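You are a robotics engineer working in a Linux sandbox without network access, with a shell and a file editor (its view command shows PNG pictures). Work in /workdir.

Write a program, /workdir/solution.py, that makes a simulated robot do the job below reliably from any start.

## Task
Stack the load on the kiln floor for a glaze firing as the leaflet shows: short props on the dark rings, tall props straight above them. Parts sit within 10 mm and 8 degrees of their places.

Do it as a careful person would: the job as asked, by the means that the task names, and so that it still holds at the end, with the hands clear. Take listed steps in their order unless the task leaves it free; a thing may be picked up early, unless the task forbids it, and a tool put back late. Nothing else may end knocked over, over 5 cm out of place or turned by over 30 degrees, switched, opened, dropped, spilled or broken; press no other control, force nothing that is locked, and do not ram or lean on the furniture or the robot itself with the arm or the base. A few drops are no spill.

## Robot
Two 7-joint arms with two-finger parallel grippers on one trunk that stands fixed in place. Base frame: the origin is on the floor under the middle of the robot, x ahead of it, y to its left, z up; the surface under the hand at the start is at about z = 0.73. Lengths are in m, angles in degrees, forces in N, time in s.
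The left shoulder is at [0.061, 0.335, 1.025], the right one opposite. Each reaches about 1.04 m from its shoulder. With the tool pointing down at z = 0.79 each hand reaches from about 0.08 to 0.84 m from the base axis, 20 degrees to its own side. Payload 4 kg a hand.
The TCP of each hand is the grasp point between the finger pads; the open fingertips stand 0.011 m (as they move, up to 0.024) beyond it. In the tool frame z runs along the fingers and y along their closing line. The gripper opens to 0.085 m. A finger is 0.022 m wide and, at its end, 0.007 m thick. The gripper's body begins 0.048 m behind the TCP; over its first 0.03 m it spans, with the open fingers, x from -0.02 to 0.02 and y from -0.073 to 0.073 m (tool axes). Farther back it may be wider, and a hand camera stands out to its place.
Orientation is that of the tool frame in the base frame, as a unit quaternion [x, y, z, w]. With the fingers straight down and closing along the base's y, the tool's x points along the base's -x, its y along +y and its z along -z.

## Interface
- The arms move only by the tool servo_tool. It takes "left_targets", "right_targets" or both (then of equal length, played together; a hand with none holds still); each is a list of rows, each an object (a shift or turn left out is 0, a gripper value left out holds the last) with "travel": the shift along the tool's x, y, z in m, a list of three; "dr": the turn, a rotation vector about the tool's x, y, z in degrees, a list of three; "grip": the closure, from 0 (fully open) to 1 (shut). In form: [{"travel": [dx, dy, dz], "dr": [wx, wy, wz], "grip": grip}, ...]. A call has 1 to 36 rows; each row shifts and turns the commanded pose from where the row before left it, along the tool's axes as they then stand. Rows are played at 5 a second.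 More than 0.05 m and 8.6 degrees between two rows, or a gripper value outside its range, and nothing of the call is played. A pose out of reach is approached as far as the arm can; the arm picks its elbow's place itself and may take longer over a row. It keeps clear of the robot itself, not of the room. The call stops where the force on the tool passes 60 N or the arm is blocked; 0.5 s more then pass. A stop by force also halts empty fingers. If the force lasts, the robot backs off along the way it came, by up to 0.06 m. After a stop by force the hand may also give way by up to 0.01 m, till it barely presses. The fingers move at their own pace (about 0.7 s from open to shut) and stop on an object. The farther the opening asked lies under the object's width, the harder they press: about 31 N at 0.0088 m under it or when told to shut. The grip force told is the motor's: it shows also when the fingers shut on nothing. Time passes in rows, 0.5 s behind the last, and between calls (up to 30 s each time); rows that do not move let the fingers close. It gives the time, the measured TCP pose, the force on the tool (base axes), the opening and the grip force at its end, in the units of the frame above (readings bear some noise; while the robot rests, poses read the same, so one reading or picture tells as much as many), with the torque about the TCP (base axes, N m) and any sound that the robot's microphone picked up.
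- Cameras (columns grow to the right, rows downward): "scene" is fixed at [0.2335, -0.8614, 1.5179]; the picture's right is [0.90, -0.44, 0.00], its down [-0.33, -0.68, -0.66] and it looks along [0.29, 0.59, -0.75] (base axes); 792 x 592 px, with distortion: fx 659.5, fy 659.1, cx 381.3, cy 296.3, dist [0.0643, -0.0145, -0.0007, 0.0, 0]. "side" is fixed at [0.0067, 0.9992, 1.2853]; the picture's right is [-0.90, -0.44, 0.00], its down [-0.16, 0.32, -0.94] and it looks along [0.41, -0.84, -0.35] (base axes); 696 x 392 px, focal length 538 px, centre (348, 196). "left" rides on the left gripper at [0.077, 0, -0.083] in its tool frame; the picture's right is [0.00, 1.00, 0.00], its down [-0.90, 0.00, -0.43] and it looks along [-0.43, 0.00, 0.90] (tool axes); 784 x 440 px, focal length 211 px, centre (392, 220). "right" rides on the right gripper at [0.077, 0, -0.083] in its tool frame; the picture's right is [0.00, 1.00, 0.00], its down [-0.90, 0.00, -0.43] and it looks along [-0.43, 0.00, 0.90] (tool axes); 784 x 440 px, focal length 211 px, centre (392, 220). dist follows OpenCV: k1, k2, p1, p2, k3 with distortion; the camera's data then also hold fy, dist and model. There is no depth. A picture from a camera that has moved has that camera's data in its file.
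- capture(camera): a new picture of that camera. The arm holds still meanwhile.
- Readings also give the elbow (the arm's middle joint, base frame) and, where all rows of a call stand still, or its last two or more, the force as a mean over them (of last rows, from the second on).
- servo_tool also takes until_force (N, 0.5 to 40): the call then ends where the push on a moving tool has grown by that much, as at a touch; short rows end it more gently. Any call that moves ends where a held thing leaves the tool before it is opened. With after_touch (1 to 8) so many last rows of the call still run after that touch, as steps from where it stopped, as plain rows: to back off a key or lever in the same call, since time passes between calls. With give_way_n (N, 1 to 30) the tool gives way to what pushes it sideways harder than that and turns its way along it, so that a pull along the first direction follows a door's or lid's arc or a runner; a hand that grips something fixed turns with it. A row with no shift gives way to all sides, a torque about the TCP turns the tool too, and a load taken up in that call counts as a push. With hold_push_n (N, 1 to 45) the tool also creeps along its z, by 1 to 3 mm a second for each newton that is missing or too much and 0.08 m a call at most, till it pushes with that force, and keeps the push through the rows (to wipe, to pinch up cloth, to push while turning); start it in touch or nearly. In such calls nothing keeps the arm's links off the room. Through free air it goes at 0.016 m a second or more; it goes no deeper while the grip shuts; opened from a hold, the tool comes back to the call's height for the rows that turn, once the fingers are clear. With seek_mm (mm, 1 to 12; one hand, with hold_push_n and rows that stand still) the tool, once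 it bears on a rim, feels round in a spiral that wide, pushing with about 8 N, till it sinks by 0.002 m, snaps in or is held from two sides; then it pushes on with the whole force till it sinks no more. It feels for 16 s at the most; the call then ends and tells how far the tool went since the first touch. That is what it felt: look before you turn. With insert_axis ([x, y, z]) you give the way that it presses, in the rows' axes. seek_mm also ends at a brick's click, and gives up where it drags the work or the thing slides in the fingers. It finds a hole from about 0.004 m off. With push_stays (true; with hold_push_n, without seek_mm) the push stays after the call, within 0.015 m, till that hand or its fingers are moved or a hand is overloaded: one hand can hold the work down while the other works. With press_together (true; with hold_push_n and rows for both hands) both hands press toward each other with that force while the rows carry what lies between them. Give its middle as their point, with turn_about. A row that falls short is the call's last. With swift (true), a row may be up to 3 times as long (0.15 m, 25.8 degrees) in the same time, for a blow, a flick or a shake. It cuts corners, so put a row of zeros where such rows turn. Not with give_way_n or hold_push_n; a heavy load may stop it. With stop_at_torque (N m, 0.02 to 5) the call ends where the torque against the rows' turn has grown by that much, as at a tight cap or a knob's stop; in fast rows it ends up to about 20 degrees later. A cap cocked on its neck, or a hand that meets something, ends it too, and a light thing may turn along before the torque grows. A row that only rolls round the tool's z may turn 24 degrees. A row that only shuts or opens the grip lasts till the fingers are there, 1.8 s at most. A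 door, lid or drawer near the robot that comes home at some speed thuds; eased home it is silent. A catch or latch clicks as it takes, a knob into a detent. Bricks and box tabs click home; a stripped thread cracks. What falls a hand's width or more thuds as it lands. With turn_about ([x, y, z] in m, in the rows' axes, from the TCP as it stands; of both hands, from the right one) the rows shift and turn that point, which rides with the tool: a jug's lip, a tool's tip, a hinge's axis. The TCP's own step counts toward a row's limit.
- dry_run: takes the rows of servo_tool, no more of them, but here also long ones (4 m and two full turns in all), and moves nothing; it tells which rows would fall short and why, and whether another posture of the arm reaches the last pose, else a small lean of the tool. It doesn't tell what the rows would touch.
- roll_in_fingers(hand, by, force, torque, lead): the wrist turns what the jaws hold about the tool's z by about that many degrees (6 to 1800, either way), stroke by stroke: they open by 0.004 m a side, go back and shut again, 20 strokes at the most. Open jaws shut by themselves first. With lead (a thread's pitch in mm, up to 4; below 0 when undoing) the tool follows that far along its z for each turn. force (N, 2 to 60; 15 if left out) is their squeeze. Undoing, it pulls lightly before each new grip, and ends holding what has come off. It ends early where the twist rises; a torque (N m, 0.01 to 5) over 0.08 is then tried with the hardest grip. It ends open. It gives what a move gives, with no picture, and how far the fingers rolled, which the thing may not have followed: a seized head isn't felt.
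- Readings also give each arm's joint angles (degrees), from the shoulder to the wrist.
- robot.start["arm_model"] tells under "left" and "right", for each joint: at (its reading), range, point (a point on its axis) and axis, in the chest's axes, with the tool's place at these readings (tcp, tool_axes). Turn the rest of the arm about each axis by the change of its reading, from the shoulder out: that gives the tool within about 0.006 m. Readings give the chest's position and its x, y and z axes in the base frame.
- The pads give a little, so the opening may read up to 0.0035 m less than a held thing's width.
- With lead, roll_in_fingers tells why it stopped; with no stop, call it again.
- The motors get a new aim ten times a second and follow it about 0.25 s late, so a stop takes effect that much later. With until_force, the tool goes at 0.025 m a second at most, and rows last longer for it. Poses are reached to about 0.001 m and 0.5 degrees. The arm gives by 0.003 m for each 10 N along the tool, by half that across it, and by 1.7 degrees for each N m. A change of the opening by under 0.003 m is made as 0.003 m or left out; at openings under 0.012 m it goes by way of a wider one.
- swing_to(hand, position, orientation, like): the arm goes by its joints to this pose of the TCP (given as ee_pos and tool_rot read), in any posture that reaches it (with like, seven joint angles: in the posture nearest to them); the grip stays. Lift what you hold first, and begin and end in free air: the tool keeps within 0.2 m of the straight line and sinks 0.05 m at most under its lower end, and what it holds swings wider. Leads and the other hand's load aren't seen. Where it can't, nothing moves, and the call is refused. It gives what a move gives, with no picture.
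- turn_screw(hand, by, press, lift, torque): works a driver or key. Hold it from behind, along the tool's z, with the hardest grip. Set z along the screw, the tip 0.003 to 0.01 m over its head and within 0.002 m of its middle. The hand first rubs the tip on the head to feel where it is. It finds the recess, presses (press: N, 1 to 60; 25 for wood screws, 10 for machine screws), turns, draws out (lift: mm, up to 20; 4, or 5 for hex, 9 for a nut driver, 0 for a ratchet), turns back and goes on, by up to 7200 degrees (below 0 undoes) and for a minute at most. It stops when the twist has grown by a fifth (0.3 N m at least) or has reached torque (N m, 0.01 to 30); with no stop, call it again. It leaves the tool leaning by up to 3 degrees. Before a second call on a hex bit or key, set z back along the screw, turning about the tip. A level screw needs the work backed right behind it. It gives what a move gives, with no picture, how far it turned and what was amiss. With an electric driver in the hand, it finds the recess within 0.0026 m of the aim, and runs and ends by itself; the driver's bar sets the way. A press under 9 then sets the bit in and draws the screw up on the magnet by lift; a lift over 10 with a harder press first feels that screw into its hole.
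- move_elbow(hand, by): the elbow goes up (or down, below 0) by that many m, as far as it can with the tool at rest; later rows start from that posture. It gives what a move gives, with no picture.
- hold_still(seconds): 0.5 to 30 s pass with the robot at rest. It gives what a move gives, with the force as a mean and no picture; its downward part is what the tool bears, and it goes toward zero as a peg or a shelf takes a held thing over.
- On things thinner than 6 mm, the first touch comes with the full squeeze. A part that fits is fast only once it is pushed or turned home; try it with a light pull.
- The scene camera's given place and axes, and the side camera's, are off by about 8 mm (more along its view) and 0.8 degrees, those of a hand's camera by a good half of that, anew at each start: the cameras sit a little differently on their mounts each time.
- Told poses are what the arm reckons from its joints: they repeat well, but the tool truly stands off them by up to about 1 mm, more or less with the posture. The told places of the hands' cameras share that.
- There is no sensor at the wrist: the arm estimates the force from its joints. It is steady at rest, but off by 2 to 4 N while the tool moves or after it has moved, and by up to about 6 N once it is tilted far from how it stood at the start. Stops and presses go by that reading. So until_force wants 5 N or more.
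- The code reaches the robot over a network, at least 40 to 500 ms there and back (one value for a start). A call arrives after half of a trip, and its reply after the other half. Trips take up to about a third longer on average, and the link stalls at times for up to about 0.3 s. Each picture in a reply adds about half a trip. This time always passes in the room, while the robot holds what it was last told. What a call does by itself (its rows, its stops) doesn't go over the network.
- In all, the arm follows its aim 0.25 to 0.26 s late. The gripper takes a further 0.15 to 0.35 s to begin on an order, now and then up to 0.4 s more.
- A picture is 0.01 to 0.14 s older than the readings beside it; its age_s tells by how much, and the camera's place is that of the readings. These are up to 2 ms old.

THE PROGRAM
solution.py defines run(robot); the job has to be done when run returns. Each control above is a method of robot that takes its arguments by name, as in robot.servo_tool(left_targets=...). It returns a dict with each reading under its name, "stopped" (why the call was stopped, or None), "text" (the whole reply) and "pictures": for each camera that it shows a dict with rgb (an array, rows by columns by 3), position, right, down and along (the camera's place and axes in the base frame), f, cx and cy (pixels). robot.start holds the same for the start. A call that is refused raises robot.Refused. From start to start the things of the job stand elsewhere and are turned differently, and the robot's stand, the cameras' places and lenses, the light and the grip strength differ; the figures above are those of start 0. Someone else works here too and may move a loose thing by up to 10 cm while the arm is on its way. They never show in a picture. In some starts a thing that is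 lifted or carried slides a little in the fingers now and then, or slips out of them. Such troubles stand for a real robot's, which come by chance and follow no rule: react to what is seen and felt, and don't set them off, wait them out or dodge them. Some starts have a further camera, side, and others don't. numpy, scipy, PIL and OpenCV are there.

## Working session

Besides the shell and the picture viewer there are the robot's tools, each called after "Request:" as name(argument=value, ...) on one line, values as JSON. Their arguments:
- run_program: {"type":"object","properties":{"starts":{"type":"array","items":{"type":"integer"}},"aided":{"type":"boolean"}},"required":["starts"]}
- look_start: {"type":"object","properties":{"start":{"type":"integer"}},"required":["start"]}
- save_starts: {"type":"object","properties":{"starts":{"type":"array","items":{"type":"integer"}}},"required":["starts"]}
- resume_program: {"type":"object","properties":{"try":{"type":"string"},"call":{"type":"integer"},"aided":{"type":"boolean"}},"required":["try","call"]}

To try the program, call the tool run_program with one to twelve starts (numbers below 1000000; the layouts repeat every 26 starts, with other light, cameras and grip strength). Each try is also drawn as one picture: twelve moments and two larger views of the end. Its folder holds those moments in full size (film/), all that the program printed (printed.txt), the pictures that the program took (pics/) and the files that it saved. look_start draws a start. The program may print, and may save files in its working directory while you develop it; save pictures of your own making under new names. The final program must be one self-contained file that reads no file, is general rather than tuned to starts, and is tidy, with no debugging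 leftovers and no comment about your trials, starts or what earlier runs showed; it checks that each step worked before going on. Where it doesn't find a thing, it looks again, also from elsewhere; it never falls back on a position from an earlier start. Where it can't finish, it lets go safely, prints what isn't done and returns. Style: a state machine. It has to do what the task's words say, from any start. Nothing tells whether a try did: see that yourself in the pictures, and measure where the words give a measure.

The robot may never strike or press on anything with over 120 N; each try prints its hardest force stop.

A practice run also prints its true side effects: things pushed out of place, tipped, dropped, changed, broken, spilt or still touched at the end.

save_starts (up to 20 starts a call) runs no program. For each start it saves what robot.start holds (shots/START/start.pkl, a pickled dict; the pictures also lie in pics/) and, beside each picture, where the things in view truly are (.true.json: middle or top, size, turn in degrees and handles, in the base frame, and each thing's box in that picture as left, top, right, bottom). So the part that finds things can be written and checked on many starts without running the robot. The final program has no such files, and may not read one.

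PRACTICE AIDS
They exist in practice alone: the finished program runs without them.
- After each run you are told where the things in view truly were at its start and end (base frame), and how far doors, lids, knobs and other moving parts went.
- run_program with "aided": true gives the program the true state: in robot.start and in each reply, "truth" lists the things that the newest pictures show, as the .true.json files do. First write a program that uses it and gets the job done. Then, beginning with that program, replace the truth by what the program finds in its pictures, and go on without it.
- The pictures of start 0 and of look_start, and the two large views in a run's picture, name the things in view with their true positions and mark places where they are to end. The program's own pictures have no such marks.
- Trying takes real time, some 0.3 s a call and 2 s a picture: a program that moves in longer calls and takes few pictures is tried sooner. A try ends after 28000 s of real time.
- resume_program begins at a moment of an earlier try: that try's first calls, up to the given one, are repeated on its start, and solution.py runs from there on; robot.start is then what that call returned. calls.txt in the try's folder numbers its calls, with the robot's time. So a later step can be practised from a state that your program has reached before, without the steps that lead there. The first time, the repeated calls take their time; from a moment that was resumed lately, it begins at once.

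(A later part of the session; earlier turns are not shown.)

View /workdir/view/m0.png

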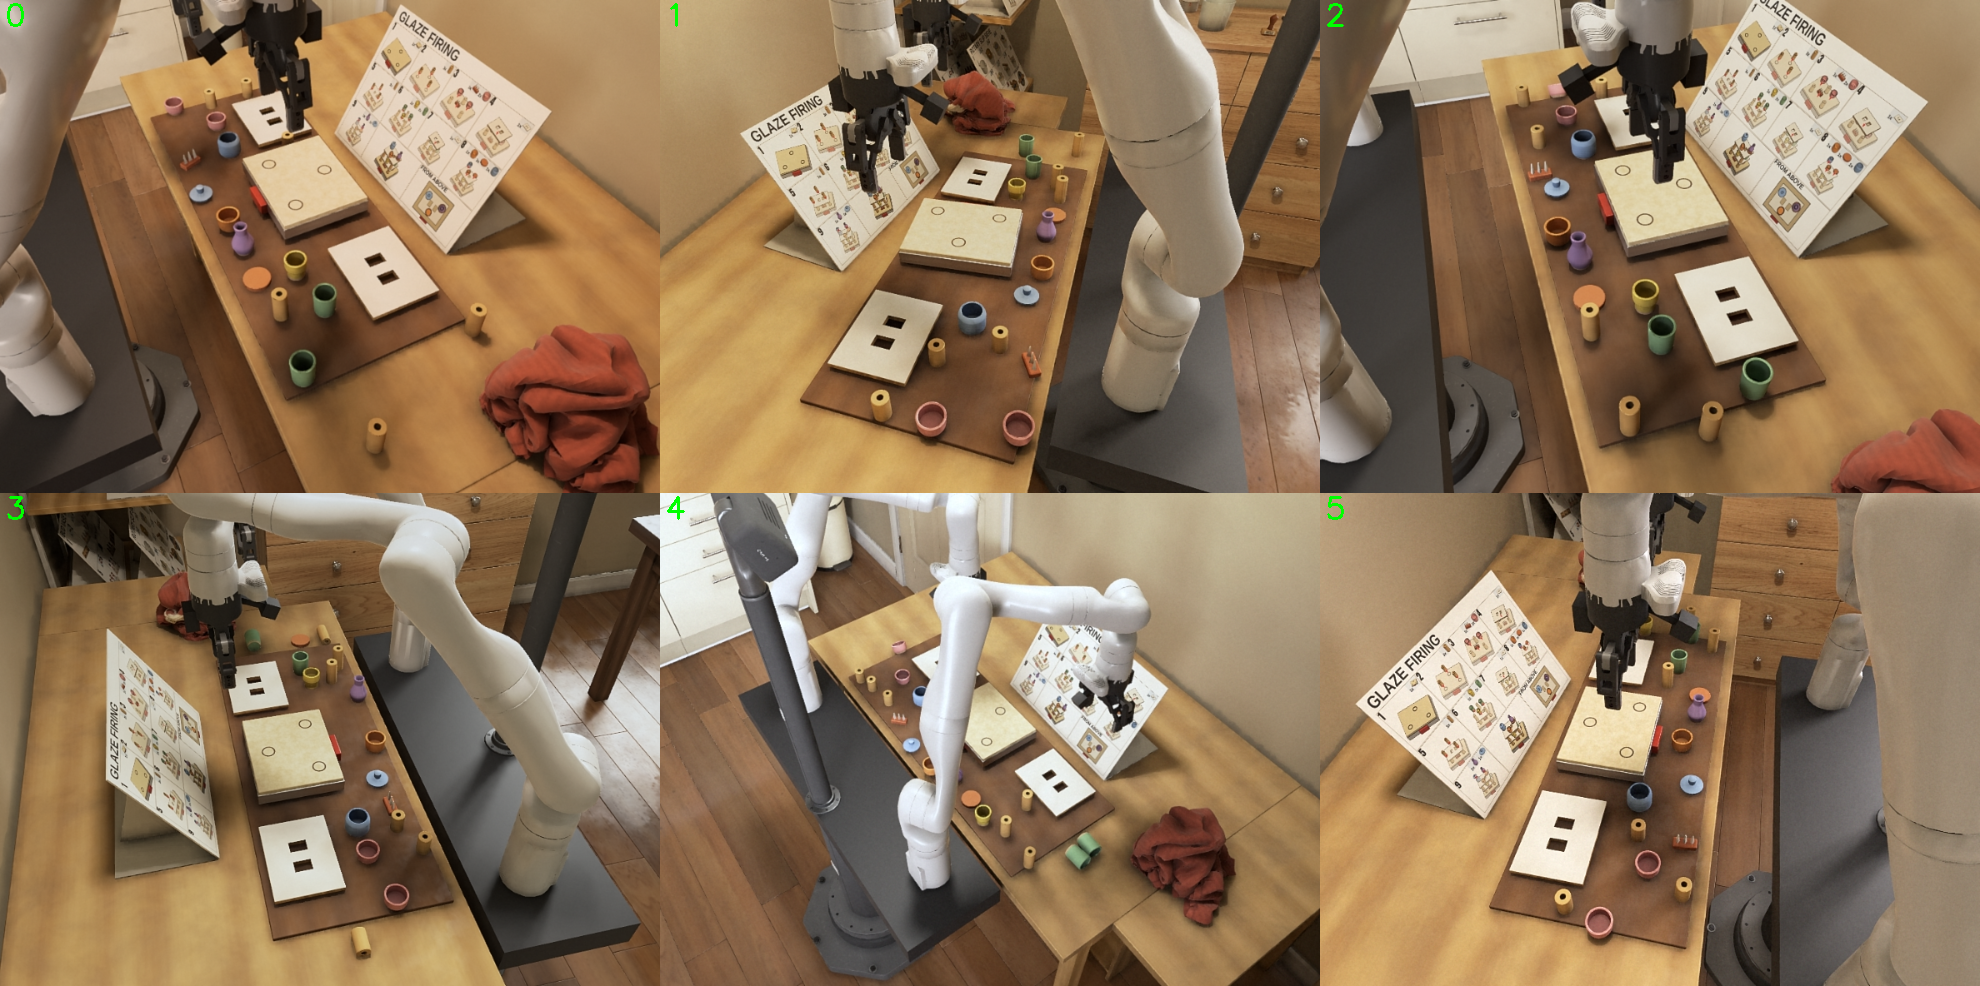

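```bash
cd /workdir; cat > dev/tr.py <<'E'
import json,glob,sys
def truth(s):
    out=[]
    for f in glob.glob(f'shots/{s}/pics/*.true.json'):
        for t in json.load(open(f))['things']:
            if not any(o['name']==t['name'] and o['centre']==t['centre'] for o in out): out.append(t)
    return sorted(out,key=lambda t:(t['name'],t['centre'][1]))
if __name__=='__main__':
  for s in range(40):
    T=truth(s)
    print('==',s,len(T), ' | '.join(f"{t['name'].split()[0][:5]}{t['name'].split()[-1][:4]} {t['centre'][0]:.2f},{t['centre'][1]:.2f}"+(f" z{t['centre'][2]:.3f} y{t['yaw']:.0f}" if 'floor' in t['name'] or 'batt' in t['name'] else '')+(f" TILT{t['tilt']:.0f}" if t['tilt']>3 else '') for t in T))
E
python3 dev/tr.py
```

```text
== 0 16 conepack 0.39,0.09 | eggcup 0.47,-0.29 | kilnfloo 0.56,-0.10 z0.761 y-90 | littljar 0.48,0.09 | saltdish 0.49,0.19 | saltdish 0.42,0.29 | shortprop 0.60,0.04 | shortprop 0.50,0.28 | shortprop 0.59,0.28 | smalltumb 0.39,-0.48 | smalltumb 0.48,-0.38 | tallprop 0.44,-0.62 | tallprop 0.68,-0.52 | tallprop 0.41,-0.36 | ventebatt 0.60,-0.35 z0.751 y-90 | ventebatt 0.60,0.15 z0.751 y-90
== 1 16 conepack 0.21,0.34 | eggcup 0.35,-0.12 | kilnfloo 0.41,0.07 z0.761 y6 | littljar 0.33,0.29 | saltdish 0.21,0.46 | saltdish 0.33,0.48 | shortprop 0.27,0.32 | shortprop 0.36,0.38 | shortprop 0.41,0.49 | smalltumb 0.38,-0.34 | smalltumb 0.33,-0.23 | tallprop 0.24,-0.38 | tallprop 0.27,-0.19 | tallprop 0.25,-0.14 | ventebatt 0.46,-0.15 z0.751 y-90 | ventebatt 0.46,0.35 z0.751 y-90
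== 2 16 conepack 0.38,0.09 | eggcup 0.48,-0.26 | kilnfloo 0.56,-0.05 z0.761 y-90 | littljar 0.48,0.14 | saltdish 0.47,0.25 | saltdish 0.48,0.36 TILT31 | shortprop 0.40,0.19 | shortprop 0.57,0.32 | shortprop 0.40,0.34 | smalltumb 0.58,-0.43 | smalltumb 0.48,-0.33 | tallprop 0.50,-0.47 | tallprop 0.40,-0.44 | tallprop 0.39,-0.28 | ventebatt 0.60,-0.30 z0.751 y-90 | ventebatt 0.60,0.20 z0.751 y-90
== 3 16 conepack 0.25,0.12 | eggcup 0.32,-0.29 | kilnfloo 0.41,-0.05 z0.761 y-90 | littljar 0.33,0.16 | saltdish 0.33,0.23 | saltdish 0.31,0.33 | shortprop 0.25,0.17 | shortprop 0.22,0.23 | shortprop 0.39,0.39 TILT90 | smalltumb 0.43,-0.50 TILT88 | smalltumb 0.33,-0.35 | tallprop 0.24,-0.49 TILT90 | tallprop 0.24,-0.35 | tallprop 0.27,-0.30 | ventebatt 0.46,-0.30 z0.751 y-90 | ventebatt 0.46,0.20 z0.751 y-90
== 4 16 conepack 0.24,0.11 | eggcup 0.24,-0.29 | kilnfloo 0.41,-0.05 z0.761 y-90 | littljar 0.33,0.14 | saltdish 0.33,0.24 | saltdish 0.39,0.36 TILT29 | shortprop 0.25,0.19 | shortprop 0.24,0.27 | shortprop 0.23,0.32 | smalltumb 0.36,-0.50 TILT88 | smalltumb 0.41,-0.49 TILT88 | tallprop 0.26,-0.45 | tallprop 0.26,-0.35 | tallprop 0.35,-0.32 | ventebatt 0.46,-0.30 z0.751 y-90 | ventebatt 0.46,0.20 z0.751 y-90
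== 5 16 conepack 0.33,0.12 | eggcup 0.53,-0.49 | kilnfloo 0.51,-0.10 z0.761 y-90 | littljar 0.43,0.05 | saltdish 0.39,0.18 | saltdish 0.45,0.30 | shortprop 0.42,0.12 | shortprop 0.32,0.22 | shortprop 0.51,0.28 | smalltumb 0.40,-0.48 | smalltumb 0.41,-0.36 | tallprop 0.41,-0.55 | tallprop 0.34,-0.45 | tallprop 0.43,-0.30 | ventebatt 0.56,-0.35 z0.751 y-90 | ventebatt 0.56,0.15 z0.751 y-90
== 6 16 conepack 0.39,0.09 | eggcup 0.47,-0.30 | kilnfloo 0.58,-0.13 z0.761 y96 | littljar 0.48,0.09 | saltdish 0.48,0.17 | saltdish 0.45,0.24 | shortprop 0.51,0.02 | shortprop 0.38,0.20 | shortprop 0.37,0.28 | smalltumb 0.52,-0.62 | smalltumb 0.40,-0.42 | tallprop 0.60,-0.55 | tallprop 0.53,-0.55 TILT90 | tallprop 0.48,-0.45 | ventebatt 0.60,-0.35 z0.751 y-90 | ventebatt 0.60,0.15 z0.751 y-90
== 7 16 conepack 0.27,0.17 | eggcup 0.38,-0.20 | kilnfloo 0.46,0.00 z0.761 y-90 | littljar 0.34,0.17 | saltdish 0.39,0.40 | saltdish 0.47,0.41 TILT35 | shortprop 0.43,0.14 | shortprop 0.35,0.30 | shortprop 0.33,0.37 | smalltumb 0.43,-0.42 TILT22 | smalltumb 0.38,-0.28 | tallprop 0.43,-0.47 | tallprop 0.29,-0.39 | tallprop 0.30,-0.30 | ventebatt 0.51,-0.26 z0.751 y-90 | ventebatt 0.51,0.26 z0.751 y-90
== 8 16 conepack 0.45,0.31 | eggcup 0.52,-0.28 | kilnfloo 0.56,0.10 z0.761 y-90 | littljar 0.50,0.25 | saltdish 0.46,0.39 | saltdish 0.58,0.51 TILT28 | shortprop 0.37,0.34 | shortprop 0.38,0.41 | shortprop 0.46,0.48 | smalltumb 0.50,-0.39 | smalltumb 0.41,-0.36 | tallprop 0.48,-0.20 | tallprop 0.50,-0.13 | tallprop 0.50,-0.08 | ventebatt 0.60,-0.15 z0.751 y-90 | ventebatt 0.60,0.35 z0.751 y-90
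== 9 16 conepack 0.57,0.07 | eggcup 0.53,-0.44 | kilnfloo 0.52,-0.09 z0.761 y90 | littljar 0.44,0.11 | saltdish 0.44,0.20 | saltdish 0.41,0.31 | shortprop 0.31,0.14 | shortprop 0.35,0.19 | shortprop 0.31,0.19 | smalltumb 0.44,-0.48 | smalltumb 0.45,-0.30 | tallprop 0.35,-0.50 TILT90 | tallprop 0.36,-0.30 | tallprop 0.45,-0.23 | ventebatt 0.56,-0.30 z0.751 y-90 | ventebatt 0.56,0.20 z0.751 y-90
== 10 16 conepack 0.45,0.22 | eggcup 0.39,-0.19 | kilnfloo 0.51,0.00 z0.761 y-90 | littljar 0.41,0.17 | saltdish 0.43,0.28 | saltdish 0.47,0.41 TILT26 | shortprop 0.35,0.24 | shortprop 0.31,0.37 | shortprop 0.56,0.38 | smalltumb 0.46,-0.45 TILT88 | smalltumb 0.43,-0.28 | tallprop 0.38,-0.46 | tallprop 0.51,-0.44 TILT90 | tallprop 0.44,-0.33 | ventebatt 0.56,-0.26 z0.751 y-90 | ventebatt 0.56,0.26 z0.751 y-90
== 11 16 conepack 0.30,0.22 | eggcup 0.38,-0.15 | kilnfloo 0.46,0.05 z0.761 y-90 | littljar 0.36,0.22 | saltdish 0.45,0.43 | saltdish 0.37,0.46 TILT21 | shortprop 0.37,0.29 | shortprop 0.30,0.36 | shortprop 0.35,0.39 | smalltumb 0.50,-0.42 | smalltumb 0.35,-0.30 | tallprop 0.32,-0.40 | tallprop 0.37,-0.40 TILT90 | tallprop 0.32,-0.22 | ventebatt 0.51,-0.20 z0.751 y-90 | ventebatt 0.51,0.30 z0.751 y-90
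== 12 16 conepack 0.35,0.14 | eggcup 0.56,-0.43 | kilnfloo 0.51,-0.05 z0.761 y-90 | littljar 0.43,0.14 | saltdish 0.44,0.26 | saltdish 0.50,0.35 | shortprop 0.35,0.19 | shortprop 0.32,0.26 | shortprop 0.35,0.34 | smalltumb 0.42,-0.50 TILT88 | smalltumb 0.33,-0.43 | tallprop 0.39,-0.55 | tallprop 0.48,-0.53 | tallprop 0.44,-0.29 | ventebatt 0.56,-0.30 z0.751 y-90 | ventebatt 0.56,0.20 z0.751 y-90
== 13 16 conepack 0.27,-0.01 | eggcup 0.34,-0.31 | kilnfloo 0.46,0.05 z0.761 y-90 | littljar 0.38,0.24 | saltdish 0.38,0.33 | saltdish 0.32,0.41 | shortprop 0.28,0.29 | shortprop 0.38,0.45 | shortprop 0.44,0.48 TILT90 | smalltumb 0.42,-0.42 | smalltumb 0.34,-0.20 | tallprop 0.53,-0.39 | tallprop 0.44,-0.33 | tallprop 0.64,-0.22 TILT90 | ventebatt 0.51,-0.20 z0.751 y-90 | ventebatt 0.51,0.30 z0.751 y-90
== 14 16 conepack 0.30,0.22 | eggcup 0.48,-0.39 TILT81 | kilnfloo 0.47,0.09 z0.761 y95 | littljar 0.36,0.25 | saltdish 0.38,0.33 | saltdish 0.48,0.46 TILT27 | shortprop 0.30,0.29 | shortprop 0.40,0.40 | shortprop 0.30,0.43 | smalltumb 0.31,-0.34 | smalltumb 0.39,-0.25 | tallprop 0.40,-0.42 | tallprop 0.44,-0.34 | tallprop 0.33,-0.23 | ventebatt 0.51,-0.20 z0.751 y-90 | ventebatt 0.51,0.30 z0.751 y-90
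== 15 16 conepack 0.40,0.22 | eggcup 0.48,-0.15 | kilnfloo 0.57,0.05 z0.761 y-90 | littljar 0.48,0.24 | saltdish 0.36,0.42 | saltdish 0.50,0.46 TILT28 | shortprop 0.59,0.19 | shortprop 0.37,0.34 | shortprop 0.47,0.48 TILT90 | smalltumb 0.42,-0.34 | smalltumb 0.60,-0.34 | tallprop 0.58,-0.43 | tallprop 0.54,-0.34 | tallprop 0.39,-0.28 | ventebatt 0.61,-0.20 z0.751 y-90 | ventebatt 0.61,0.31 z0.751 y-90
== 16 16 conepack 0.32,0.19 | eggcup 0.46,-0.47 | kilnfloo 0.46,0.00 z0.761 y-90 | littljar 0.38,0.19 | saltdish 0.35,0.28 | saltdish 0.43,0.40 | shortprop 0.30,0.24 | shortprop 0.26,0.31 | shortprop 0.51,0.38 | smalltumb 0.56,-0.43 TILT88 | smalltumb 0.39,-0.20 | tallprop 0.37,-0.50 | tallprop 0.30,-0.32 | tallprop 0.28,-0.26 | ventebatt 0.51,-0.26 z0.751 y-90 | ventebatt 0.51,0.26 z0.751 y-90
== 17 16 conepack 0.23,0.23 | eggcup 0.35,-0.16 | kilnfloo 0.41,0.05 z0.761 y-90 | littljar 0.33,0.24 | saltdish 0.32,0.43 | saltdish 0.39,0.43 | shortprop 0.25,0.29 | shortprop 0.27,0.37 | shortprop 0.21,0.40 | smalltumb 0.33,-0.30 | smalltumb 0.35,-0.24 | tallprop 0.26,-0.41 | tallprop 0.41,-0.40 | tallprop 0.34,-0.40 | ventebatt 0.46,-0.20 z0.751 y-90 | ventebatt 0.46,0.30 z0.751 y-90
== 18 16 conepack 0.32,0.09 | eggcup 0.26,-0.40 | kilnfloo 0.41,-0.05 z0.761 y-90 | littljar 0.33,0.14 | saltdish 0.33,0.23 | saltdish 0.37,0.34 | shortprop 0.25,0.19 | shortprop 0.21,0.24 | shortprop 0.25,0.31 | smalltumb 0.41,-0.44 | smalltumb 0.34,-0.35 | tallprop 0.34,-0.58 | tallprop 0.46,-0.48 | tallprop 0.28,-0.32 | ventebatt 0.46,-0.30 z0.751 y-90 | ventebatt 0.46,0.20 z0.751 y-90
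== 19 16 conepack 0.38,0.29 | eggcup 0.47,-0.07 | kilnfloo 0.57,0.16 z0.761 y178 | littljar 0.48,0.34 | saltdish 0.36,0.40 | saltdish 0.49,0.46 | shortprop 0.40,0.34 | shortprop 0.60,0.48 | shortprop 0.41,0.54 TILT90 | smalltumb 0.52,-0.39 | smalltumb 0.45,-0.26 | tallprop 0.41,-0.39 | tallprop 0.60,-0.27 | tallprop 0.47,-0.15 | ventebatt 0.61,-0.15 z0.751 y-89 | ventebatt 0.60,0.36 z0.751 y-89
== 20 16 conepack 0.37,0.28 | eggcup 0.33,-0.11 | kilnfloo 0.52,0.09 z0.761 y-176 | littljar 0.45,0.26 | saltdish 0.44,0.41 | saltdish 0.46,0.51 TILT33 | shortprop 0.42,0.34 | shortprop 0.35,0.40 | shortprop 0.34,0.54 TILT90 | smalltumb 0.35,-0.38 | smalltumb 0.50,-0.37 | tallprop 0.42,-0.27 | tallprop 0.35,-0.20 | tallprop 0.39,-0.10 | ventebatt 0.56,-0.15 z0.751 y-90 | ventebatt 0.56,0.35 z0.751 y-90
== 21 16 conepack 0.30,0.29 | eggcup 0.38,-0.10 | kilnfloo 0.46,0.10 z0.761 y-90 | littljar 0.38,0.29 | saltdish 0.38,0.38 | saltdish 0.28,0.49 | shortprop 0.30,0.34 | shortprop 0.32,0.41 | shortprop 0.44,0.54 TILT90 | smalltumb 0.30,-0.23 | smalltumb 0.38,-0.18 | tallprop 0.40,-0.36 | tallprop 0.46,-0.35 | tallprop 0.32,-0.16 | ventebatt 0.51,-0.15 z0.751 y-90 | ventebatt 0.51,0.35 z0.751 y-90
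== 22 16 conepack 0.42,0.11 | eggcup 0.50,-0.22 | kilnfloo 0.56,-0.05 z0.761 y-90 | littljar 0.48,0.14 | saltdish 0.48,0.23 | saltdish 0.45,0.33 | shortprop 0.38,0.17 | shortprop 0.59,0.34 | shortprop 0.52,0.34 | smalltumb 0.41,-0.39 | smalltumb 0.48,-0.33 | tallprop 0.46,-0.50 | tallprop 0.59,-0.45 | tallprop 0.41,-0.28 | ventebatt 0.60,-0.30 z0.751 y-90 | ventebatt 0.60,0.20 z0.751 y-90
== 23 16 conepack 0.28,0.24 | eggcup 0.39,-0.27 | kilnfloo 0.46,0.05 z0.761 y-90 | littljar 0.39,0.23 | saltdish 0.34,0.44 | saltdish 0.44,0.46 TILT30 | shortprop 0.33,0.09 | shortprop 0.26,0.36 | shortprop 0.26,0.44 | smalltumb 0.38,-0.45 | smalltumb 0.48,-0.40 TILT88 | tallprop 0.30,-0.39 TILT90 | tallprop 0.36,-0.22 | tallprop 0.30,-0.19 | ventebatt 0.51,-0.20 z0.751 y-90 | ventebatt 0.51,0.30 z0.751 y-90
== 24 16 conepack 0.38,0.23 | eggcup 0.46,-0.22 | kilnfloo 0.56,0.06 z0.761 y-90 | littljar 0.48,0.25 | saltdish 0.44,0.37 | saltdish 0.48,0.45 | shortprop 0.42,0.29 | shortprop 0.40,0.43 | shortprop 0.54,0.44 | smalltumb 0.46,-0.44 | smalltumb 0.56,-0.39 TILT88 | tallprop 0.62,-0.32 | tallprop 0.39,-0.24 | tallprop 0.46,-0.14 | ventebatt 0.60,-0.20 z0.751 y-90 | ventebatt 0.60,0.31 z0.751 y-90
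== 25 16 conepack 0.30,0.17 | eggcup 0.30,-0.24 | kilnfloo 0.46,0.00 z0.761 y-89 | littljar 0.37,0.17 | saltdish 0.35,0.26 | saltdish 0.43,0.39 | shortprop 0.30,0.24 | shortprop 0.26,0.35 | shortprop 0.49,0.40 | smalltumb 0.46,-0.40 | smalltumb 0.37,-0.18 | tallprop 0.32,-0.45 | tallprop 0.31,-0.40 | tallprop 0.40,-0.37 | ventebatt 0.51,-0.25 z0.751 y-89 | ventebatt 0.50,0.26 z0.751 y-89
== 26 16 conepack 0.39,0.09 | eggcup 0.47,-0.29 | kilnfloo 0.56,-0.10 z0.761 y-90 | littljar 0.48,0.09 | saltdish 0.49,0.19 | saltdish 0.42,0.29 | shortprop 0.60,0.04 | shortprop 0.50,0.28 | shortprop 0.59,0.28 | smalltumb 0.39,-0.48 | smalltumb 0.48,-0.38 | tallprop 0.44,-0.62 | tallprop 0.68,-0.52 | tallprop 0.41,-0.36 | ventebatt 0.60,-0.35 z0.751 y-90 | ventebatt 0.60,0.15 z0.751 y-90
== 27 16 conepack 0.21,0.34 | eggcup 0.35,-0.12 | kilnfloo 0.41,0.07 z0.761 y6 | littljar 0.33,0.29 | saltdish 0.21,0.46 | saltdish 0.33,0.48 | shortprop 0.27,0.32 | shortprop 0.36,0.38 | shortprop 0.41,0.49 | smalltumb 0.38,-0.34 | smalltumb 0.33,-0.23 | tallprop 0.24,-0.38 | tallprop 0.27,-0.19 | tallprop 0.25,-0.14 | ventebatt 0.46,-0.15 z0.751 y-90 | ventebatt 0.46,0.35 z0.751 y-90
== 28 16 conepack 0.38,0.09 | eggcup 0.48,-0.26 | kilnfloo 0.56,-0.05 z0.761 y-90 | littljar 0.48,0.14 | saltdish 0.47,0.25 | saltdish 0.48,0.36 TILT31 | shortprop 0.40,0.19 | shortprop 0.57,0.32 | shortprop 0.40,0.34 | smalltumb 0.58,-0.43 | smalltumb 0.48,-0.33 | tallprop 0.50,-0.47 | tallprop 0.40,-0.44 | tallprop 0.39,-0.28 | ventebatt 0.60,-0.30 z0.751 y-90 | ventebatt 0.60,0.20 z0.751 y-90
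== 29 16 conepack 0.25,0.12 | eggcup 0.32,-0.29 | kilnfloo 0.41,-0.05 z0.761 y-90 | littljar 0.33,0.16 | saltdish 0.33,0.23 | saltdish 0.31,0.33 | shortprop 0.25,0.17 | shortprop 0.22,0.23 | shortprop 0.39,0.39 TILT90 | smalltumb 0.43,-0.50 TILT88 | smalltumb 0.33,-0.35 | tallprop 0.24,-0.49 TILT90 | tallprop 0.24,-0.35 | tallprop 0.27,-0.30 | ventebatt 0.46,-0.30 z0.751 y-90 | ventebatt 0.46,0.20 z0.751 y-90
== 30 16 conepack 0.24,0.11 | eggcup 0.24,-0.29 | kilnfloo 0.41,-0.05 z0.761 y-90 | littljar 0.33,0.14 | saltdish 0.33,0.24 | saltdish 0.39,0.36 TILT29 | shortprop 0.25,0.19 | shortprop 0.24,0.27 | shortprop 0.23,0.32 | smalltumb 0.36,-0.50 TILT88 | smalltumb 0.41,-0.49 TILT88 | tallprop 0.26,-0.45 | tallprop 0.26,-0.35 | tallprop 0.35,-0.32 | ventebatt 0.46,-0.30 z0.751 y-90 | ventebatt 0.46,0.20 z0.751 y-90
== 31 16 conepack 0.33,0.12 | eggcup 0.53,-0.49 | kilnfloo 0.51,-0.10 z0.761 y-90 | littljar 0.43,0.05 | saltdish 0.39,0.18 | saltdish 0.45,0.30 | shortprop 0.42,0.12 | shortprop 0.32,0.22 | shortprop 0.51,0.28 | smalltumb 0.40,-0.48 | smalltumb 0.41,-0.36 | tallprop 0.41,-0.55 | tallprop 0.34,-0.45 | tallprop 0.43,-0.30 | ventebatt 0.56,-0.35 z0.751 y-90 | ventebatt 0.56,0.15 z0.751 y-90
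== 32 16 conepack 0.39,0.09 | eggcup 0.47,-0.30 | kilnfloo 0.58,-0.13 z0.761 y96 | littljar 0.48,0.09 | saltdish 0.48,0.17 | saltdish 0.45,0.24 | shortprop 0.51,0.02 | shortprop 0.38,0.20 | shortprop 0.37,0.28 | smalltumb 0.52,-0.62 | smalltumb 0.40,-0.42 | tallprop 0.60,-0.55 | tallprop 0.53,-0.55 TILT90 | tallprop 0.48,-0.45 | ventebatt 0.60,-0.35 z0.751 y-90 | ventebatt 0.60,0.15 z0.751 y-90
== 33 16 conepack 0.27,0.17 | eggcup 0.38,-0.20 | kilnfloo 0.46,0.00 z0.761 y-90 | littljar 0.34,0.17 | saltdish 0.39,0.40 | saltdish 0.47,0.41 TILT35 | shortprop 0.43,0.14 | shortprop 0.35,0.30 | shortprop 0.33,0.37 | smalltumb 0.43,-0.42 TILT22 | smalltumb 0.38,-0.28 | tallprop 0.43,-0.47 | tallprop 0.29,-0.39 | tallprop 0.30,-0.30 | ventebatt 0.51,-0.26 z0.751 y-90 | ventebatt 0.51,0.26 z0.751 y-90
== 34 16 conepack 0.45,0.31 | eggcup 0.52,-0.28 | kilnfloo 0.56,0.10 z0.761 y-90 | littljar 0.50,0.25 | saltdish 0.46,0.39 | saltdish 0.58,0.51 TILT28 | shortprop 0.37,0.34 | shortprop 0.38,0.41 | shortprop 0.46,0.48 | smalltumb 0.50,-0.39 | smalltumb 0.41,-0.36 | tallprop 0.48,-0.20 | tallprop 0.50,-0.13 | tallprop 0.50,-0.08 | ventebatt 0.60,-0.15 z0.751 y-90 | ventebatt 0.60,0.35 z0.751 y-90
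== 35 16 conepack 0.57,0.07 | eggcup 0.53,-0.44 | kilnfloo 0.52,-0.09 z0.761 y90 | littljar 0.44,0.11 | saltdish 0.44,0.20 | saltdish 0.41,0.31 | shortprop 0.31,0.14 | shortprop 0.35,0.19 | shortprop 0.31,0.19 | smalltumb 0.44,-0.48 | smalltumb 0.45,-0.30 | tallprop 0.35,-0.50 TILT90 | tallprop 0.36,-0.30 | tallprop 0.45,-0.23 | ventebatt 0.56,-0.30 z0.751 y-90 | ventebatt 0.56,0.20 z0.751 y-90
== 36 16 conepack 0.45,0.22 | eggcup 0.39,-0.19 | kilnfloo 0.51,0.00 z0.761 y-90 | littljar 0.41,0.17 | saltdish 0.43,0.28 | saltdish 0.47,0.41 TILT26 | shortprop 0.35,0.24 | shortprop 0.31,0.37 | shortprop 0.56,0.38 | smalltumb 0.46,-0.45 TILT88 | smalltumb 0.43,-0.28 | tallprop 0.38,-0.46 | tallprop 0.51,-0.44 TILT90 | tallprop 0.44,-0.33 | ventebatt 0.56,-0.26 z0.751 y-90 | ventebatt 0.56,0.26 z0.751 y-90
== 37 16 conepack 0.30,0.22 | eggcup 0.38,-0.15 | kilnfloo 0.46,0.05 z0.761 y-90 | littljar 0.36,0.22 | saltdish 0.45,0.43 | saltdish 0.37,0.46 TILT21 | shortprop 0.37,0.29 | shortprop 0.30,0.36 | shortprop 0.35,0.39 | smalltumb 0.50,-0.42 | smalltumb 0.35,-0.30 | tallprop 0.32,-0.40 | tallprop 0.37,-0.40 TILT90 | tallprop 0.32,-0.22 | ventebatt 0.51,-0.20 z0.751 y-90 | ventebatt 0.51,0.30 z0.751 y-90
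== 38 16 conepack 0.35,0.14 | eggcup 0.56,-0.43 | kilnfloo 0.51,-0.05 z0.761 y-90 | littljar 0.43,0.14 | saltdish 0.44,0.26 | saltdish 0.50,0.35 | shortprop 0.35,0.19 | shortprop 0.32,0.26 | shortprop 0.35,0.34 | smalltumb 0.42,-0.50 TILT88 | smalltumb 0.33,-0.43 | tallprop 0.39,-0.55 | tallprop 0.48,-0.53 | tallprop 0.44,-0.29 | ventebatt 0.56,-0.30 z0.751 y-90 | ventebatt 0.56,0.20 z0.751 y-90
== 39 16 conepack 0.27,-0.01 | eggcup 0.34,-0.31 | kilnfloo 0.46,0.05 z0.761 y-90 | littljar 0.38,0.24 | saltdish 0.38,0.33 | saltdish 0.32,0.41 | shortprop 0.28,0.29 | shortprop 0.38,0.45 | shortprop 0.44,0.48 TILT90 | smalltumb 0.42,-0.42 | smalltumb 0.34,-0.20 | tallprop 0.53,-0.39 | tallprop 0.44,-0.33 | tallprop 0.64,-0.22 TILT90 | ventebatt 0.51,-0.20 z0.751 y-90 | ventebatt 0.51,0.30 z0.751 y-90
```

```bash
cd /workdir; cat > dev/leaf.py <<'E'
import pickle, numpy as np, cv2, sys
d=pickle.load(open(f'shots/0/start.pkl','rb'))
im=d['pictures']['scene']['rgb'][:,:,::-1].copy()
src=np.float32([[481,5],[661,133],[537,305],[401,160]])
W,H=1400,1200
M=cv2.getPerspectiveTransform(src,np.float32([[0,0],[W,0],[W,H],[0,H]]))
cv2.imwrite('view/leaf.png',cv2.warpPerspective(im,M,(W,H),flags=cv2.INTER_CUBIC))
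# triangulate corners
def ray(p,uv):
    K=np.array([[p['f'],0,p['cx']],[0,p.get('fy',p['f']),p['cy']],[0,0,1]])
    x=cv2.undistortPoints(np.float64([[uv]]),K,np.array(p.get('dist',[0]*5),float))[0,0]
    v=x[0]*p['right']+x[1]*p['down']+p['along']
    return p['position'],v/np.linalg.norm(v)
def tri(rs):
    A=sum(np.eye(3)-np.outer(v,v) for o,v in rs); b=sum((np.eye(3)-np.outer(v,v))@o for o,v in rs)
    return np.linalg.solve(A,b)
P=d['pictures']
print(tri([ray(P['scene'],(481,5)),ray(P['side'],(187,128))]))
print(tri([ray(P['scene'],(661,133)),ray(P['side'],(281,98))]))
print(tri([ray(P['scene'],(537,305)),ray(P['right'],(360,266))]))
print(tri([ray(P['scene'],(401,160)),ray(P['side'],(238,242))]))
E
python3 dev/leaf.py
```

```text
[0.87552774 0.06825752 0.9923474 ]
[ 0.89196377 -0.35383231  0.99245206]
[ 0.74056714 -0.36775995  0.73361359]
[0.74043028 0.07471907 0.7247589 ]
```

View /workdir/view/leaf.png

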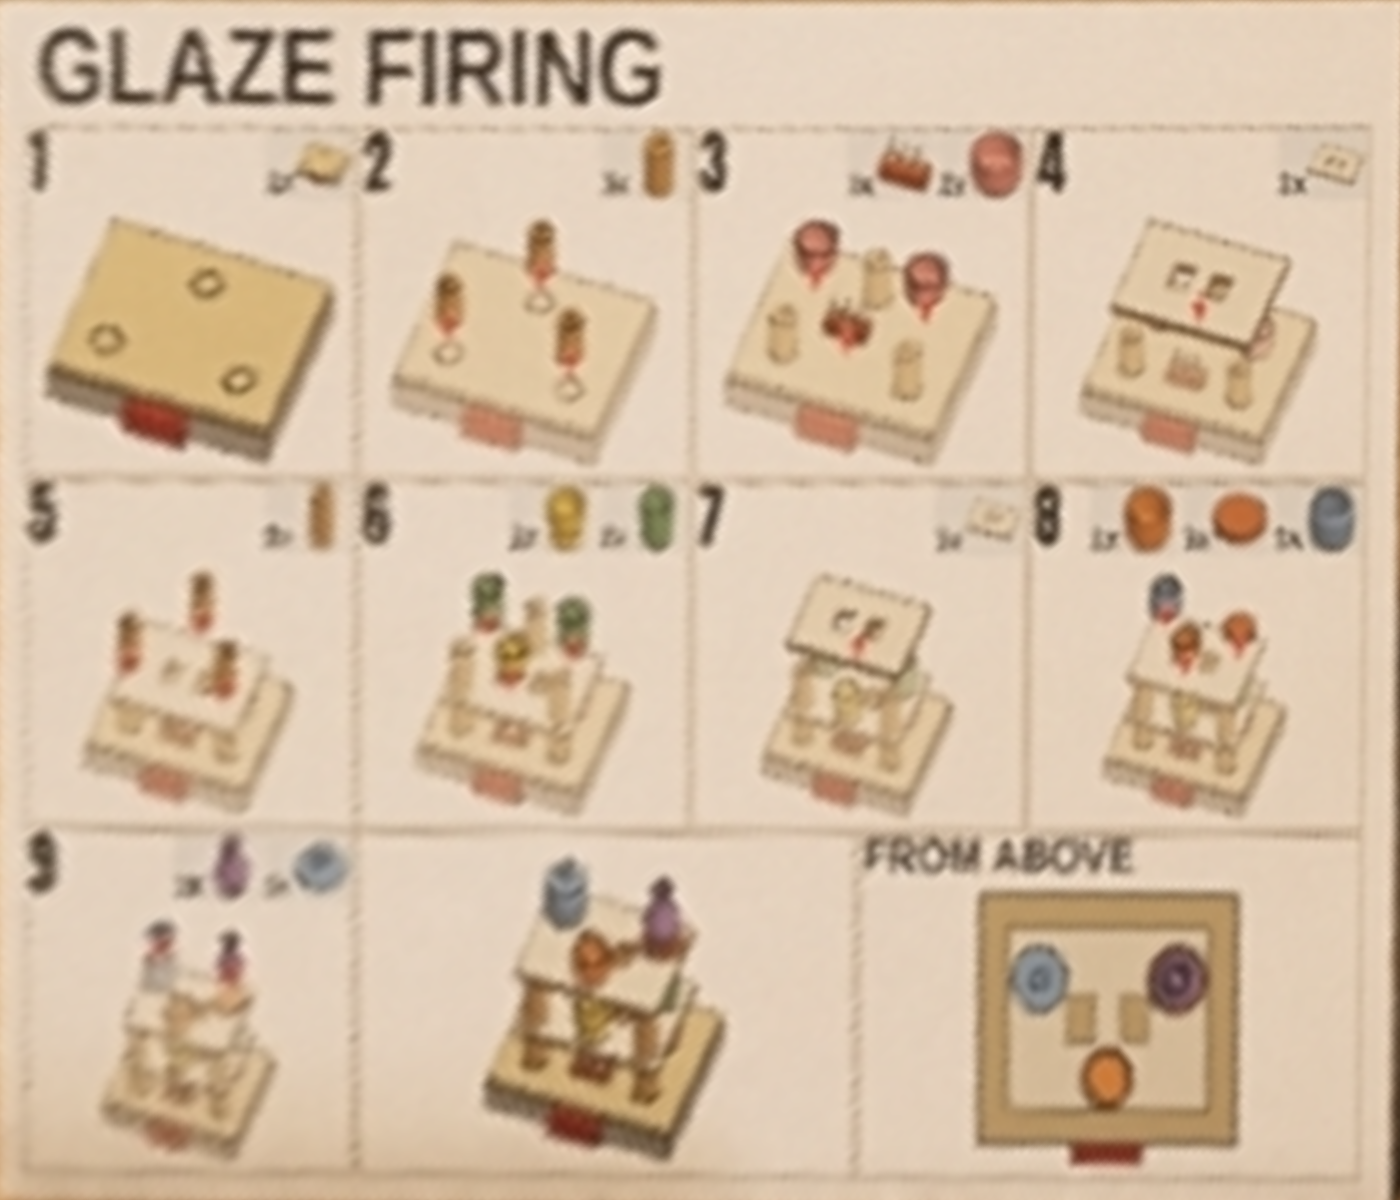

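Request:
look_start(start=1)

```text
t: 0.0
left_ee_pos: [0.4587, 0.291, 1.0337]
left_tool_rot: [0.0, 1.0, 0.0, 0.0]
left_contact_force: [0.0, 0.0, 0.0]
left_ft_torque: [0.0, 0.0, 0.0]
left_finger_gap: 0.0851
left_grip_force: 0.0
left_joint angles: [-40.8, 28.7, -71.1, 91.5, 27.5, 79.6, 146.8]
left_elbow: [0.2031, 0.466, 1.3969]
right_ee_pos: [0.5326, -0.1054, 1.0167]
right_tool_rot: [-0.002, 1.0, -0.002, 0.0]
right_contact_force: [0.0, 0.0, 0.0]
right_ft_torque: [0.0, 0.0, 0.0]
right_finger_gap: 0.0851
right_grip_force: 0.1
right_joint angles: [6.7, 35.1, -35.2, 69.3, 19.7, 81.5, 140.4]
right_elbow: [0.298, -0.309, 1.3712]
chest position: [-0.0, 0.0, 1.0249]
chest axes: [[1.0, 0.0, 0.0], [0.0, 1.0, 0.0], [0.0, 0.0, 1.0]]
pictures: runs/003_start1/pics/000_scene.png, runs/003_start1/pics/000_right.png, runs/003_start1/pics/000_left.png, runs/003_start1/pics/000_side.png
```

```bash
cd /workdir; cat > solution.py <<'E'
import numpy as np, pickle
from scipy.spatial.transform import Rotation as Rot

def run(robot):
    st={'r':robot.start}
    print([k for k in dir(robot) if not k.startswith('_')])
    print(robot.start.get('truth'))
    def pose(h):
        r=st['r']; return np.array(r[h+'_ee_pos']),Rot.from_quat(r[h+'_tool_rot'])
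    def go(h,p,R):
        p0,R0=pose(h)
        rv=(R0.inv()*R).as_rotvec()
        n=int(max(np.linalg.norm(p-p0)/0.035,np.degrees(np.linalg.norm(rv))/7))+1
        rows=[];Rc=R0
        for i in range(n):
            rows.append({'travel':Rc.inv().apply((p-p0)/n).tolist(),'dr':np.degrees(rv/n).tolist()})
            Rc=Rc*Rot.from_rotvec(rv/n)
        st['r']=robot.servo_tool(**{h+'_targets':rows})
        print(st['r']['text'], list(st['r']['pictures']))
    tl=np.array([0.8755,0.068,0.992]);tr=np.array([0.892,-0.354,0.992]);br=np.array([0.7405,-0.368,0.73]);bl=np.array([0.7404,0.0747,0.73])
    # camera looks along n
    ex=np.array([0,-1.,0]); ey=(bl+br-tl-tr); ey[1]=0; ey/=np.linalg.norm(ey); n=np.cross(ex,ey)
    print(n)
    go('left',np.array([0.45,0.35,1.05]),Rot.from_quat([0,1,0,0]))
    # camera axes in tool frame
    C=np.array([[0,1,0],[-0.9018,0,-0.4321],[-0.4321,0,0.9018]]).T
    W=np.array([-ex,-ey,n]).T
    R=Rot.from_matrix(W@C.T)
    print(R.as_matrix())
    k=0
    for v in (0.30,0.55,0.8):
        for u in (0.14,0.38,0.62,0.86):
            c=(tl*(1-u)+tr*u)*(1-v)+(bl*(1-u)+br*u)*v
            cam=c-n*0.145-ey*0.03
            p=cam-R.apply([0.077,0,-0.083])
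            go('right',p,R)
            r=robot.capture(camera='right')
            k+=1
    print(r.keys(), r['text'])
E
```

```text
(no output)
```

View /workdir/runs/003_start1/pics/000_scene.png

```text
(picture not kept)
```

```bash
cd /workdir; python3 - <<'E'
import numpy as np
from scipy.spatial.transform import Rotation as Rot
tl=np.array([0.8755,0.068,0.992]);tr=np.array([0.892,-0.354,0.992]);br=np.array([0.7405,-0.368,0.73]);bl=np.array([0.7404,0.0747,0.73])
ex=np.array([0,-1.,0]); ey=(bl+br-tl-tr); ey[1]=0; ey/=np.linalg.norm(ey); n=np.cross(ex,ey)
print(n)
C=np.array([[0,1,0],[-0.9018,0,-0.4321],[-0.4321,0,0.9018]]).T
W=np.array([-ex,-ey,n]).T
R=Rot.from_matrix(W@C.T)
print(R.as_matrix())
for v in (0.30,0.55,0.8):
    for u in (0.14,):
        c=(tl*(1-u)+tr*u)*(1-v)+(bl*(1-u)+br*u)*v
        cam=c-n*0.145-ey*0.03
        p=cam-R.apply([0.077,0,-0.083])
        print(cam,p,(c-p)@n)
E
```

```text
[ 0.87734471  0.         -0.47986067]
[[-0.81185782  0.          0.58385519]
 [ 0.          1.          0.        ]
 [-0.58385519  0.         -0.81185782]]
[0.72377204 0.0100606  1.00930014] [0.83474507 0.0100606  0.98687279] 0.036876394206399446
[0.68942304 0.0110111  0.94380014] [0.80039607 0.0110111  0.92137279] 0.036876394206399446
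[0.65507404 0.0119616  0.87830014] [0.76604707 0.0119616  0.85587279] 0.03687639420639939
```

```bash
cd /workdir; sed -i 's/c-n\*0.145/c-n*0.15/' solution.py
```

```text
(no output)
```

Request:
run_program(starts=[0], aided=true)

```text
start 0: the program ran to its end; ended at 33 s after 25 calls; force stops 0; side effects: none; picture: runs/004_start0/film.png
truly, at the start (base frame, m): kiln floor middle [0.563, -0.1, 0.761], turned -90.0 degrees; short kiln prop middle [0.595, 0.281, 0.76], turned 114.0 degrees; short kiln prop middle [0.5, 0.277, 0.76], turned 127.0 degrees; short kiln prop middle [0.599, 0.043, 0.76], turned 8.0 degrees; vented kiln batt middle [0.605, 0.155, 0.751], turned -90.0 degrees; tall kiln prop middle [0.443, -0.616, 0.761], turned -114.0 degrees; tall kiln prop middle [0.409, -0.357, 0.77], turned 71.0 degrees; tall kiln prop middle [0.684, -0.519, 0.761], turned 37.0 degrees; vented kiln batt middle [0.605, -0.355, 0.751], turned -90.0 degrees; salt dish middle [0.416, 0.295, 0.752], turned -89.0 degrees; small tumbler middle [0.394, -0.479, 0.764], turned 40.0 degrees; salt dish middle [0.486, 0.193, 0.752], turned 13.0 degrees; small tumbler middle [0.48, -0.38, 0.764], turned -90.0 degrees; cone pack middle [0.39, 0.091, 0.756], turned -156.0 degrees; egg cup middle [0.469, -0.286, 0.76], turned -46.0 degrees; little jar middle [0.48, 0.09, 0.76], turned -90.0 degrees
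truly, at the end (base frame, m): kiln floor middle [0.563, -0.1, 0.761], turned -90.0 degrees; short kiln prop middle [0.595, 0.281, 0.76], turned 114.0 degrees; short kiln prop middle [0.5, 0.277, 0.76], turned 127.0 degrees; short kiln prop middle [0.599, 0.043, 0.76], turned 8.0 degrees; vented kiln batt middle [0.605, 0.155, 0.751], turned -90.0 degrees; tall kiln prop middle [0.443, -0.616, 0.761], turned -114.0 degrees; tall kiln prop middle [0.409, -0.357, 0.77], turned 71.0 degrees; tall kiln prop middle [0.684, -0.519, 0.761], turned 37.0 degrees; vented kiln batt middle [0.605, -0.355, 0.751], turned -90.0 degrees; salt dish middle [0.416, 0.295, 0.752], turned -89.0 degrees; small tumbler middle [0.394, -0.479, 0.764], turned 40.0 degrees; salt dish middle [0.486, 0.193, 0.752], turned 13.0 degrees; small tumbler middle [0.48, -0.38, 0.764], turned -90.0 degrees; cone pack middle [0.39, 0.091, 0.756], turned -156.0 degrees; egg cup middle [0.469, -0.286, 0.76], turned -46.0 degrees; little jar middle [0.48, 0.09, 0.76], turned -90.0 degrees
chest axes: [[1.0, 0.0, 0.0], [0.0, 1.0, 0.0], [0.0, 0.0, 1.0]] []
t: 28.2
left_ee_pos: [0.4502, 0.3497, 1.0497]
left_tool_rot: [-0.002, 1.0, 0.0, 0.001]
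left_contact_force: [1.2, 1.2, 0.6]
left_ft_torque: [-0.13, 0.18, -0.13]
left_finger_gap: 0.0853
left_grip_force: 0.0
left_joint angles: [-27.1, 14.1, -30.7, 91.8, 7.4, 76.0, 175.2]
left_elbow: [0.1459, 0.381, 1.434]
right_ee_pos: [0.7623, -0.0916, 0.8578]
right_tool_rot: [-0.003, 0.952, -0.001, 0.307]
right_contact_force: [-0.1, -0.1, 0.3]
right_ft_torque: [0.05, -0.16, 0.26]
right_finger_gap: 0.0853
right_grip_force: 0.0
right_joint angles: [1.6, 59.6, -48.1, 75.8, 84.8, 49.0, 103.0]
right_elbow: [0.4208, -0.3269, 1.2421]
right joints allow a turn about the tool's z of: [360.0, -70.0]
chest position: [0.0001, 0.0002, 1.025]
chest axes: [[1.0, 0.0, 0.0], [0.0, 1.0, 0.0], [0.0, 0.0, 1.0]] []
t: 30.2
left_ee_pos: [0.4503, 0.3497, 1.0497]
left_tool_rot: [-0.002, 1.0, 0.0, 0.001]
left_contact_force: [1.7, 0.5, -0.8]
left_ft_torque: [-0.04, 0.21, -0.12]
left_finger_gap: 0.0853
left_grip_force: 0.1
left_joint angles: [-27.1, 14.1, -30.7, 91.7, 7.4, 76.0, 175.2]
left_elbow: [0.1459, 0.381, 1.434]
right_ee_pos: [0.7631, -0.1987, 0.8591]
right_tool_rot: [0.001, 0.952, 0.0, 0.305]
right_contact_force: [-0.2, 1.9, -0.3]
right_ft_torque: [-0.11, -0.11, 0.16]
right_finger_gap: 0.0853
right_grip_force: 0.1
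right_joint angles: [-11.3, 56.5, -48.6, 83.8, 85.4, 42.3, 106.8]
right_elbow: [0.4, -0.405, 1.2611]
right joints allow a turn about the tool's z of: [360.0, -60.0]
chest position: [0.0001, 0.0002, 1.025]
chest axes: [[1.0, 0.0, 0.0], [0.0, 1.0, 0.0], [0.0, 0.0, 1.0]] []
t: 32.1
left_ee_pos: [0.4503, 0.3497, 1.0497]
left_tool_rot: [-0.002, 1.0, 0.0, 0.001]
left_contact_force: [0.5, 0.6, -1.0]
left_ft_torque: [-0.06, 0.05, -0.08]
left_finger_gap: 0.0853
left_grip_force: 0.0
left_joint angles: [-27.1, 14.1, -30.7, 91.7, 7.4, 76.0, 175.2]
left_elbow: [0.1459, 0.381, 1.434]
right_ee_pos: [0.7636, -0.3033, 0.8583]
right_tool_rot: [-0.001, 0.952, 0.004, 0.307]
right_contact_force: [-0.5, 1.1, -0.1]
right_ft_torque: [-0.11, 0.02, 0.08]
right_finger_gap: 0.0853
right_grip_force: 0.0
right_joint angles: [-24.4, 56.0, -50.3, 87.6, 85.2, 36.1, 115.2]
right_elbow: [0.372, -0.48, 1.2639]
right joints allow a turn about the tool's z of: [360.0, -60.0]
chest position: [0.0001, 0.0003, 1.025]
chest axes: [[1.0, 0.0, 0.0], [0.0, 1.0, -0.0001], [0.0, 0.0001, 1.0]] []
dict_keys(['stopped', 'text', 'taken', 'truth', 'pictures']) taken
```

```bash
cd /workdir; ls runs/004_start0 runs/004_start0/pics runs/004_start0/film; head -c 1500 runs/004_start0/printed.txt; cat runs/004_start0/calls.txt | head -8
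```

```text
runs/004_start0:
calls.txt
film
film.png
pics
printed.txt
solution.py

runs/004_start0/film:
00_0s.png
01_6s.png
02_6s.png
03_13s.png
04_13s.png
05_18s.png
06_18s.png
07_26s.png
08_26s.png
09_32s.png
10_32s.png
11_33s.png

runs/004_start0/pics:
000_left.json
000_left.png
000_right.json
000_right.png
000_scene.json
000_scene.png
000_side.json
000_side.png
004_right.json
004_right.png
006_right.json
006_right.png
008_right.json
008_right.png
011_right.json
011_right.png
013_right.json
013_right.png
015_right.json
015_right.png
018_right.json
018_right.png
020_right.json
020_right.png
023_right.json
023_right.png
025_right.json
025_right.png
027_right.json
027_right.png
030_right.json
030_right.png
['Refused', 'start']
[{'name': 'kiln floor', 'centre': [0.563, -0.1, 0.761], 'size': [0.22, 0.194, 0.045], 'yaw': -90.0, 'tilt': 0, 'foot_top_z': [0.739, 0.784]}, {'name': 'short kiln prop', 'centre': [0.595, 0.281, 0.76], 'size': [0.026, 0.026, 0.042], 'yaw': 114.0, 'tilt': 0, 'foot_top_z': [0.739, 0.781]}, {'name': 'short kiln prop', 'centre': [0.5, 0.277, 0.76], 'size': [0.026, 0.026, 0.042], 'yaw': 127.0, 'tilt': 0, 'foot_top_z': [0.739, 0.781]}, {'name': 'short kiln prop', 'centre': [0.599, 0.043, 0.76], 'size': [0.026, 0.026, 0.042], 'yaw': 8.0, 'tilt': 0, 'foot_top_z': [0.739, 0.781]}, {'name': 'vented kiln batt', 'centre': [0.605, 0.155, 0.751], 'size': [0.17, 0.13, 0.009], 'yaw': -90.0, 'tilt': 0, 'foot_top_z': [0.747, 0.756]}, {'name': 'tall kiln prop', 'centre': [0.443, -0.616, 0.761], 'size': [0.026, 0.026, 0.062], 'yaw': -114.0, 'tilt': 0, 'foot_top_z': [0.73, 0.792]}, {'name': 'tall kiln prop', 'centre': [0.409, -0.357, 0.77], 'size': [0.026, 0.026, 0.062], 'yaw': 71.0, 'tilt': 0, 'foot_top_z': [0.739, 0.801]}, {'name': 'tall kiln prop', 'centre': [0.684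, -0.519, 0.761], 'size': [0.026, 0.026, 0.062], 'yaw': 37.0, 'tilt': 0, 'foot_top_z': [0.73, 0.792]}, {'name': 'vented kiln batt', 'centre': [0.605, -0.355, 0.751], 'size': [0.17, 0.13, 0.009], 'yaw': -90.0, 'tilt': 0, 'foot_top_z': [0.747, 0.756]}, {'name': 'salt dish', 'centre': [0.416, 0.295, 0.752], 'size': [0.044, 0.044, 0.026], 'yaw': -89.0, 'tilt': 0, 'foot_top_z': [0.739, 0.765]}, {'name': 'small tumbler1 2.2 s servo_tool
2 6.0 s servo_tool
3 6.3 s capture
4 8.5 s servo_tool
5 8.8 s capture
6 10.4 s servo_tool
7 10.7 s capture
8 12.9 s servo_tool
```

View /workdir/runs/004_start0/film.png

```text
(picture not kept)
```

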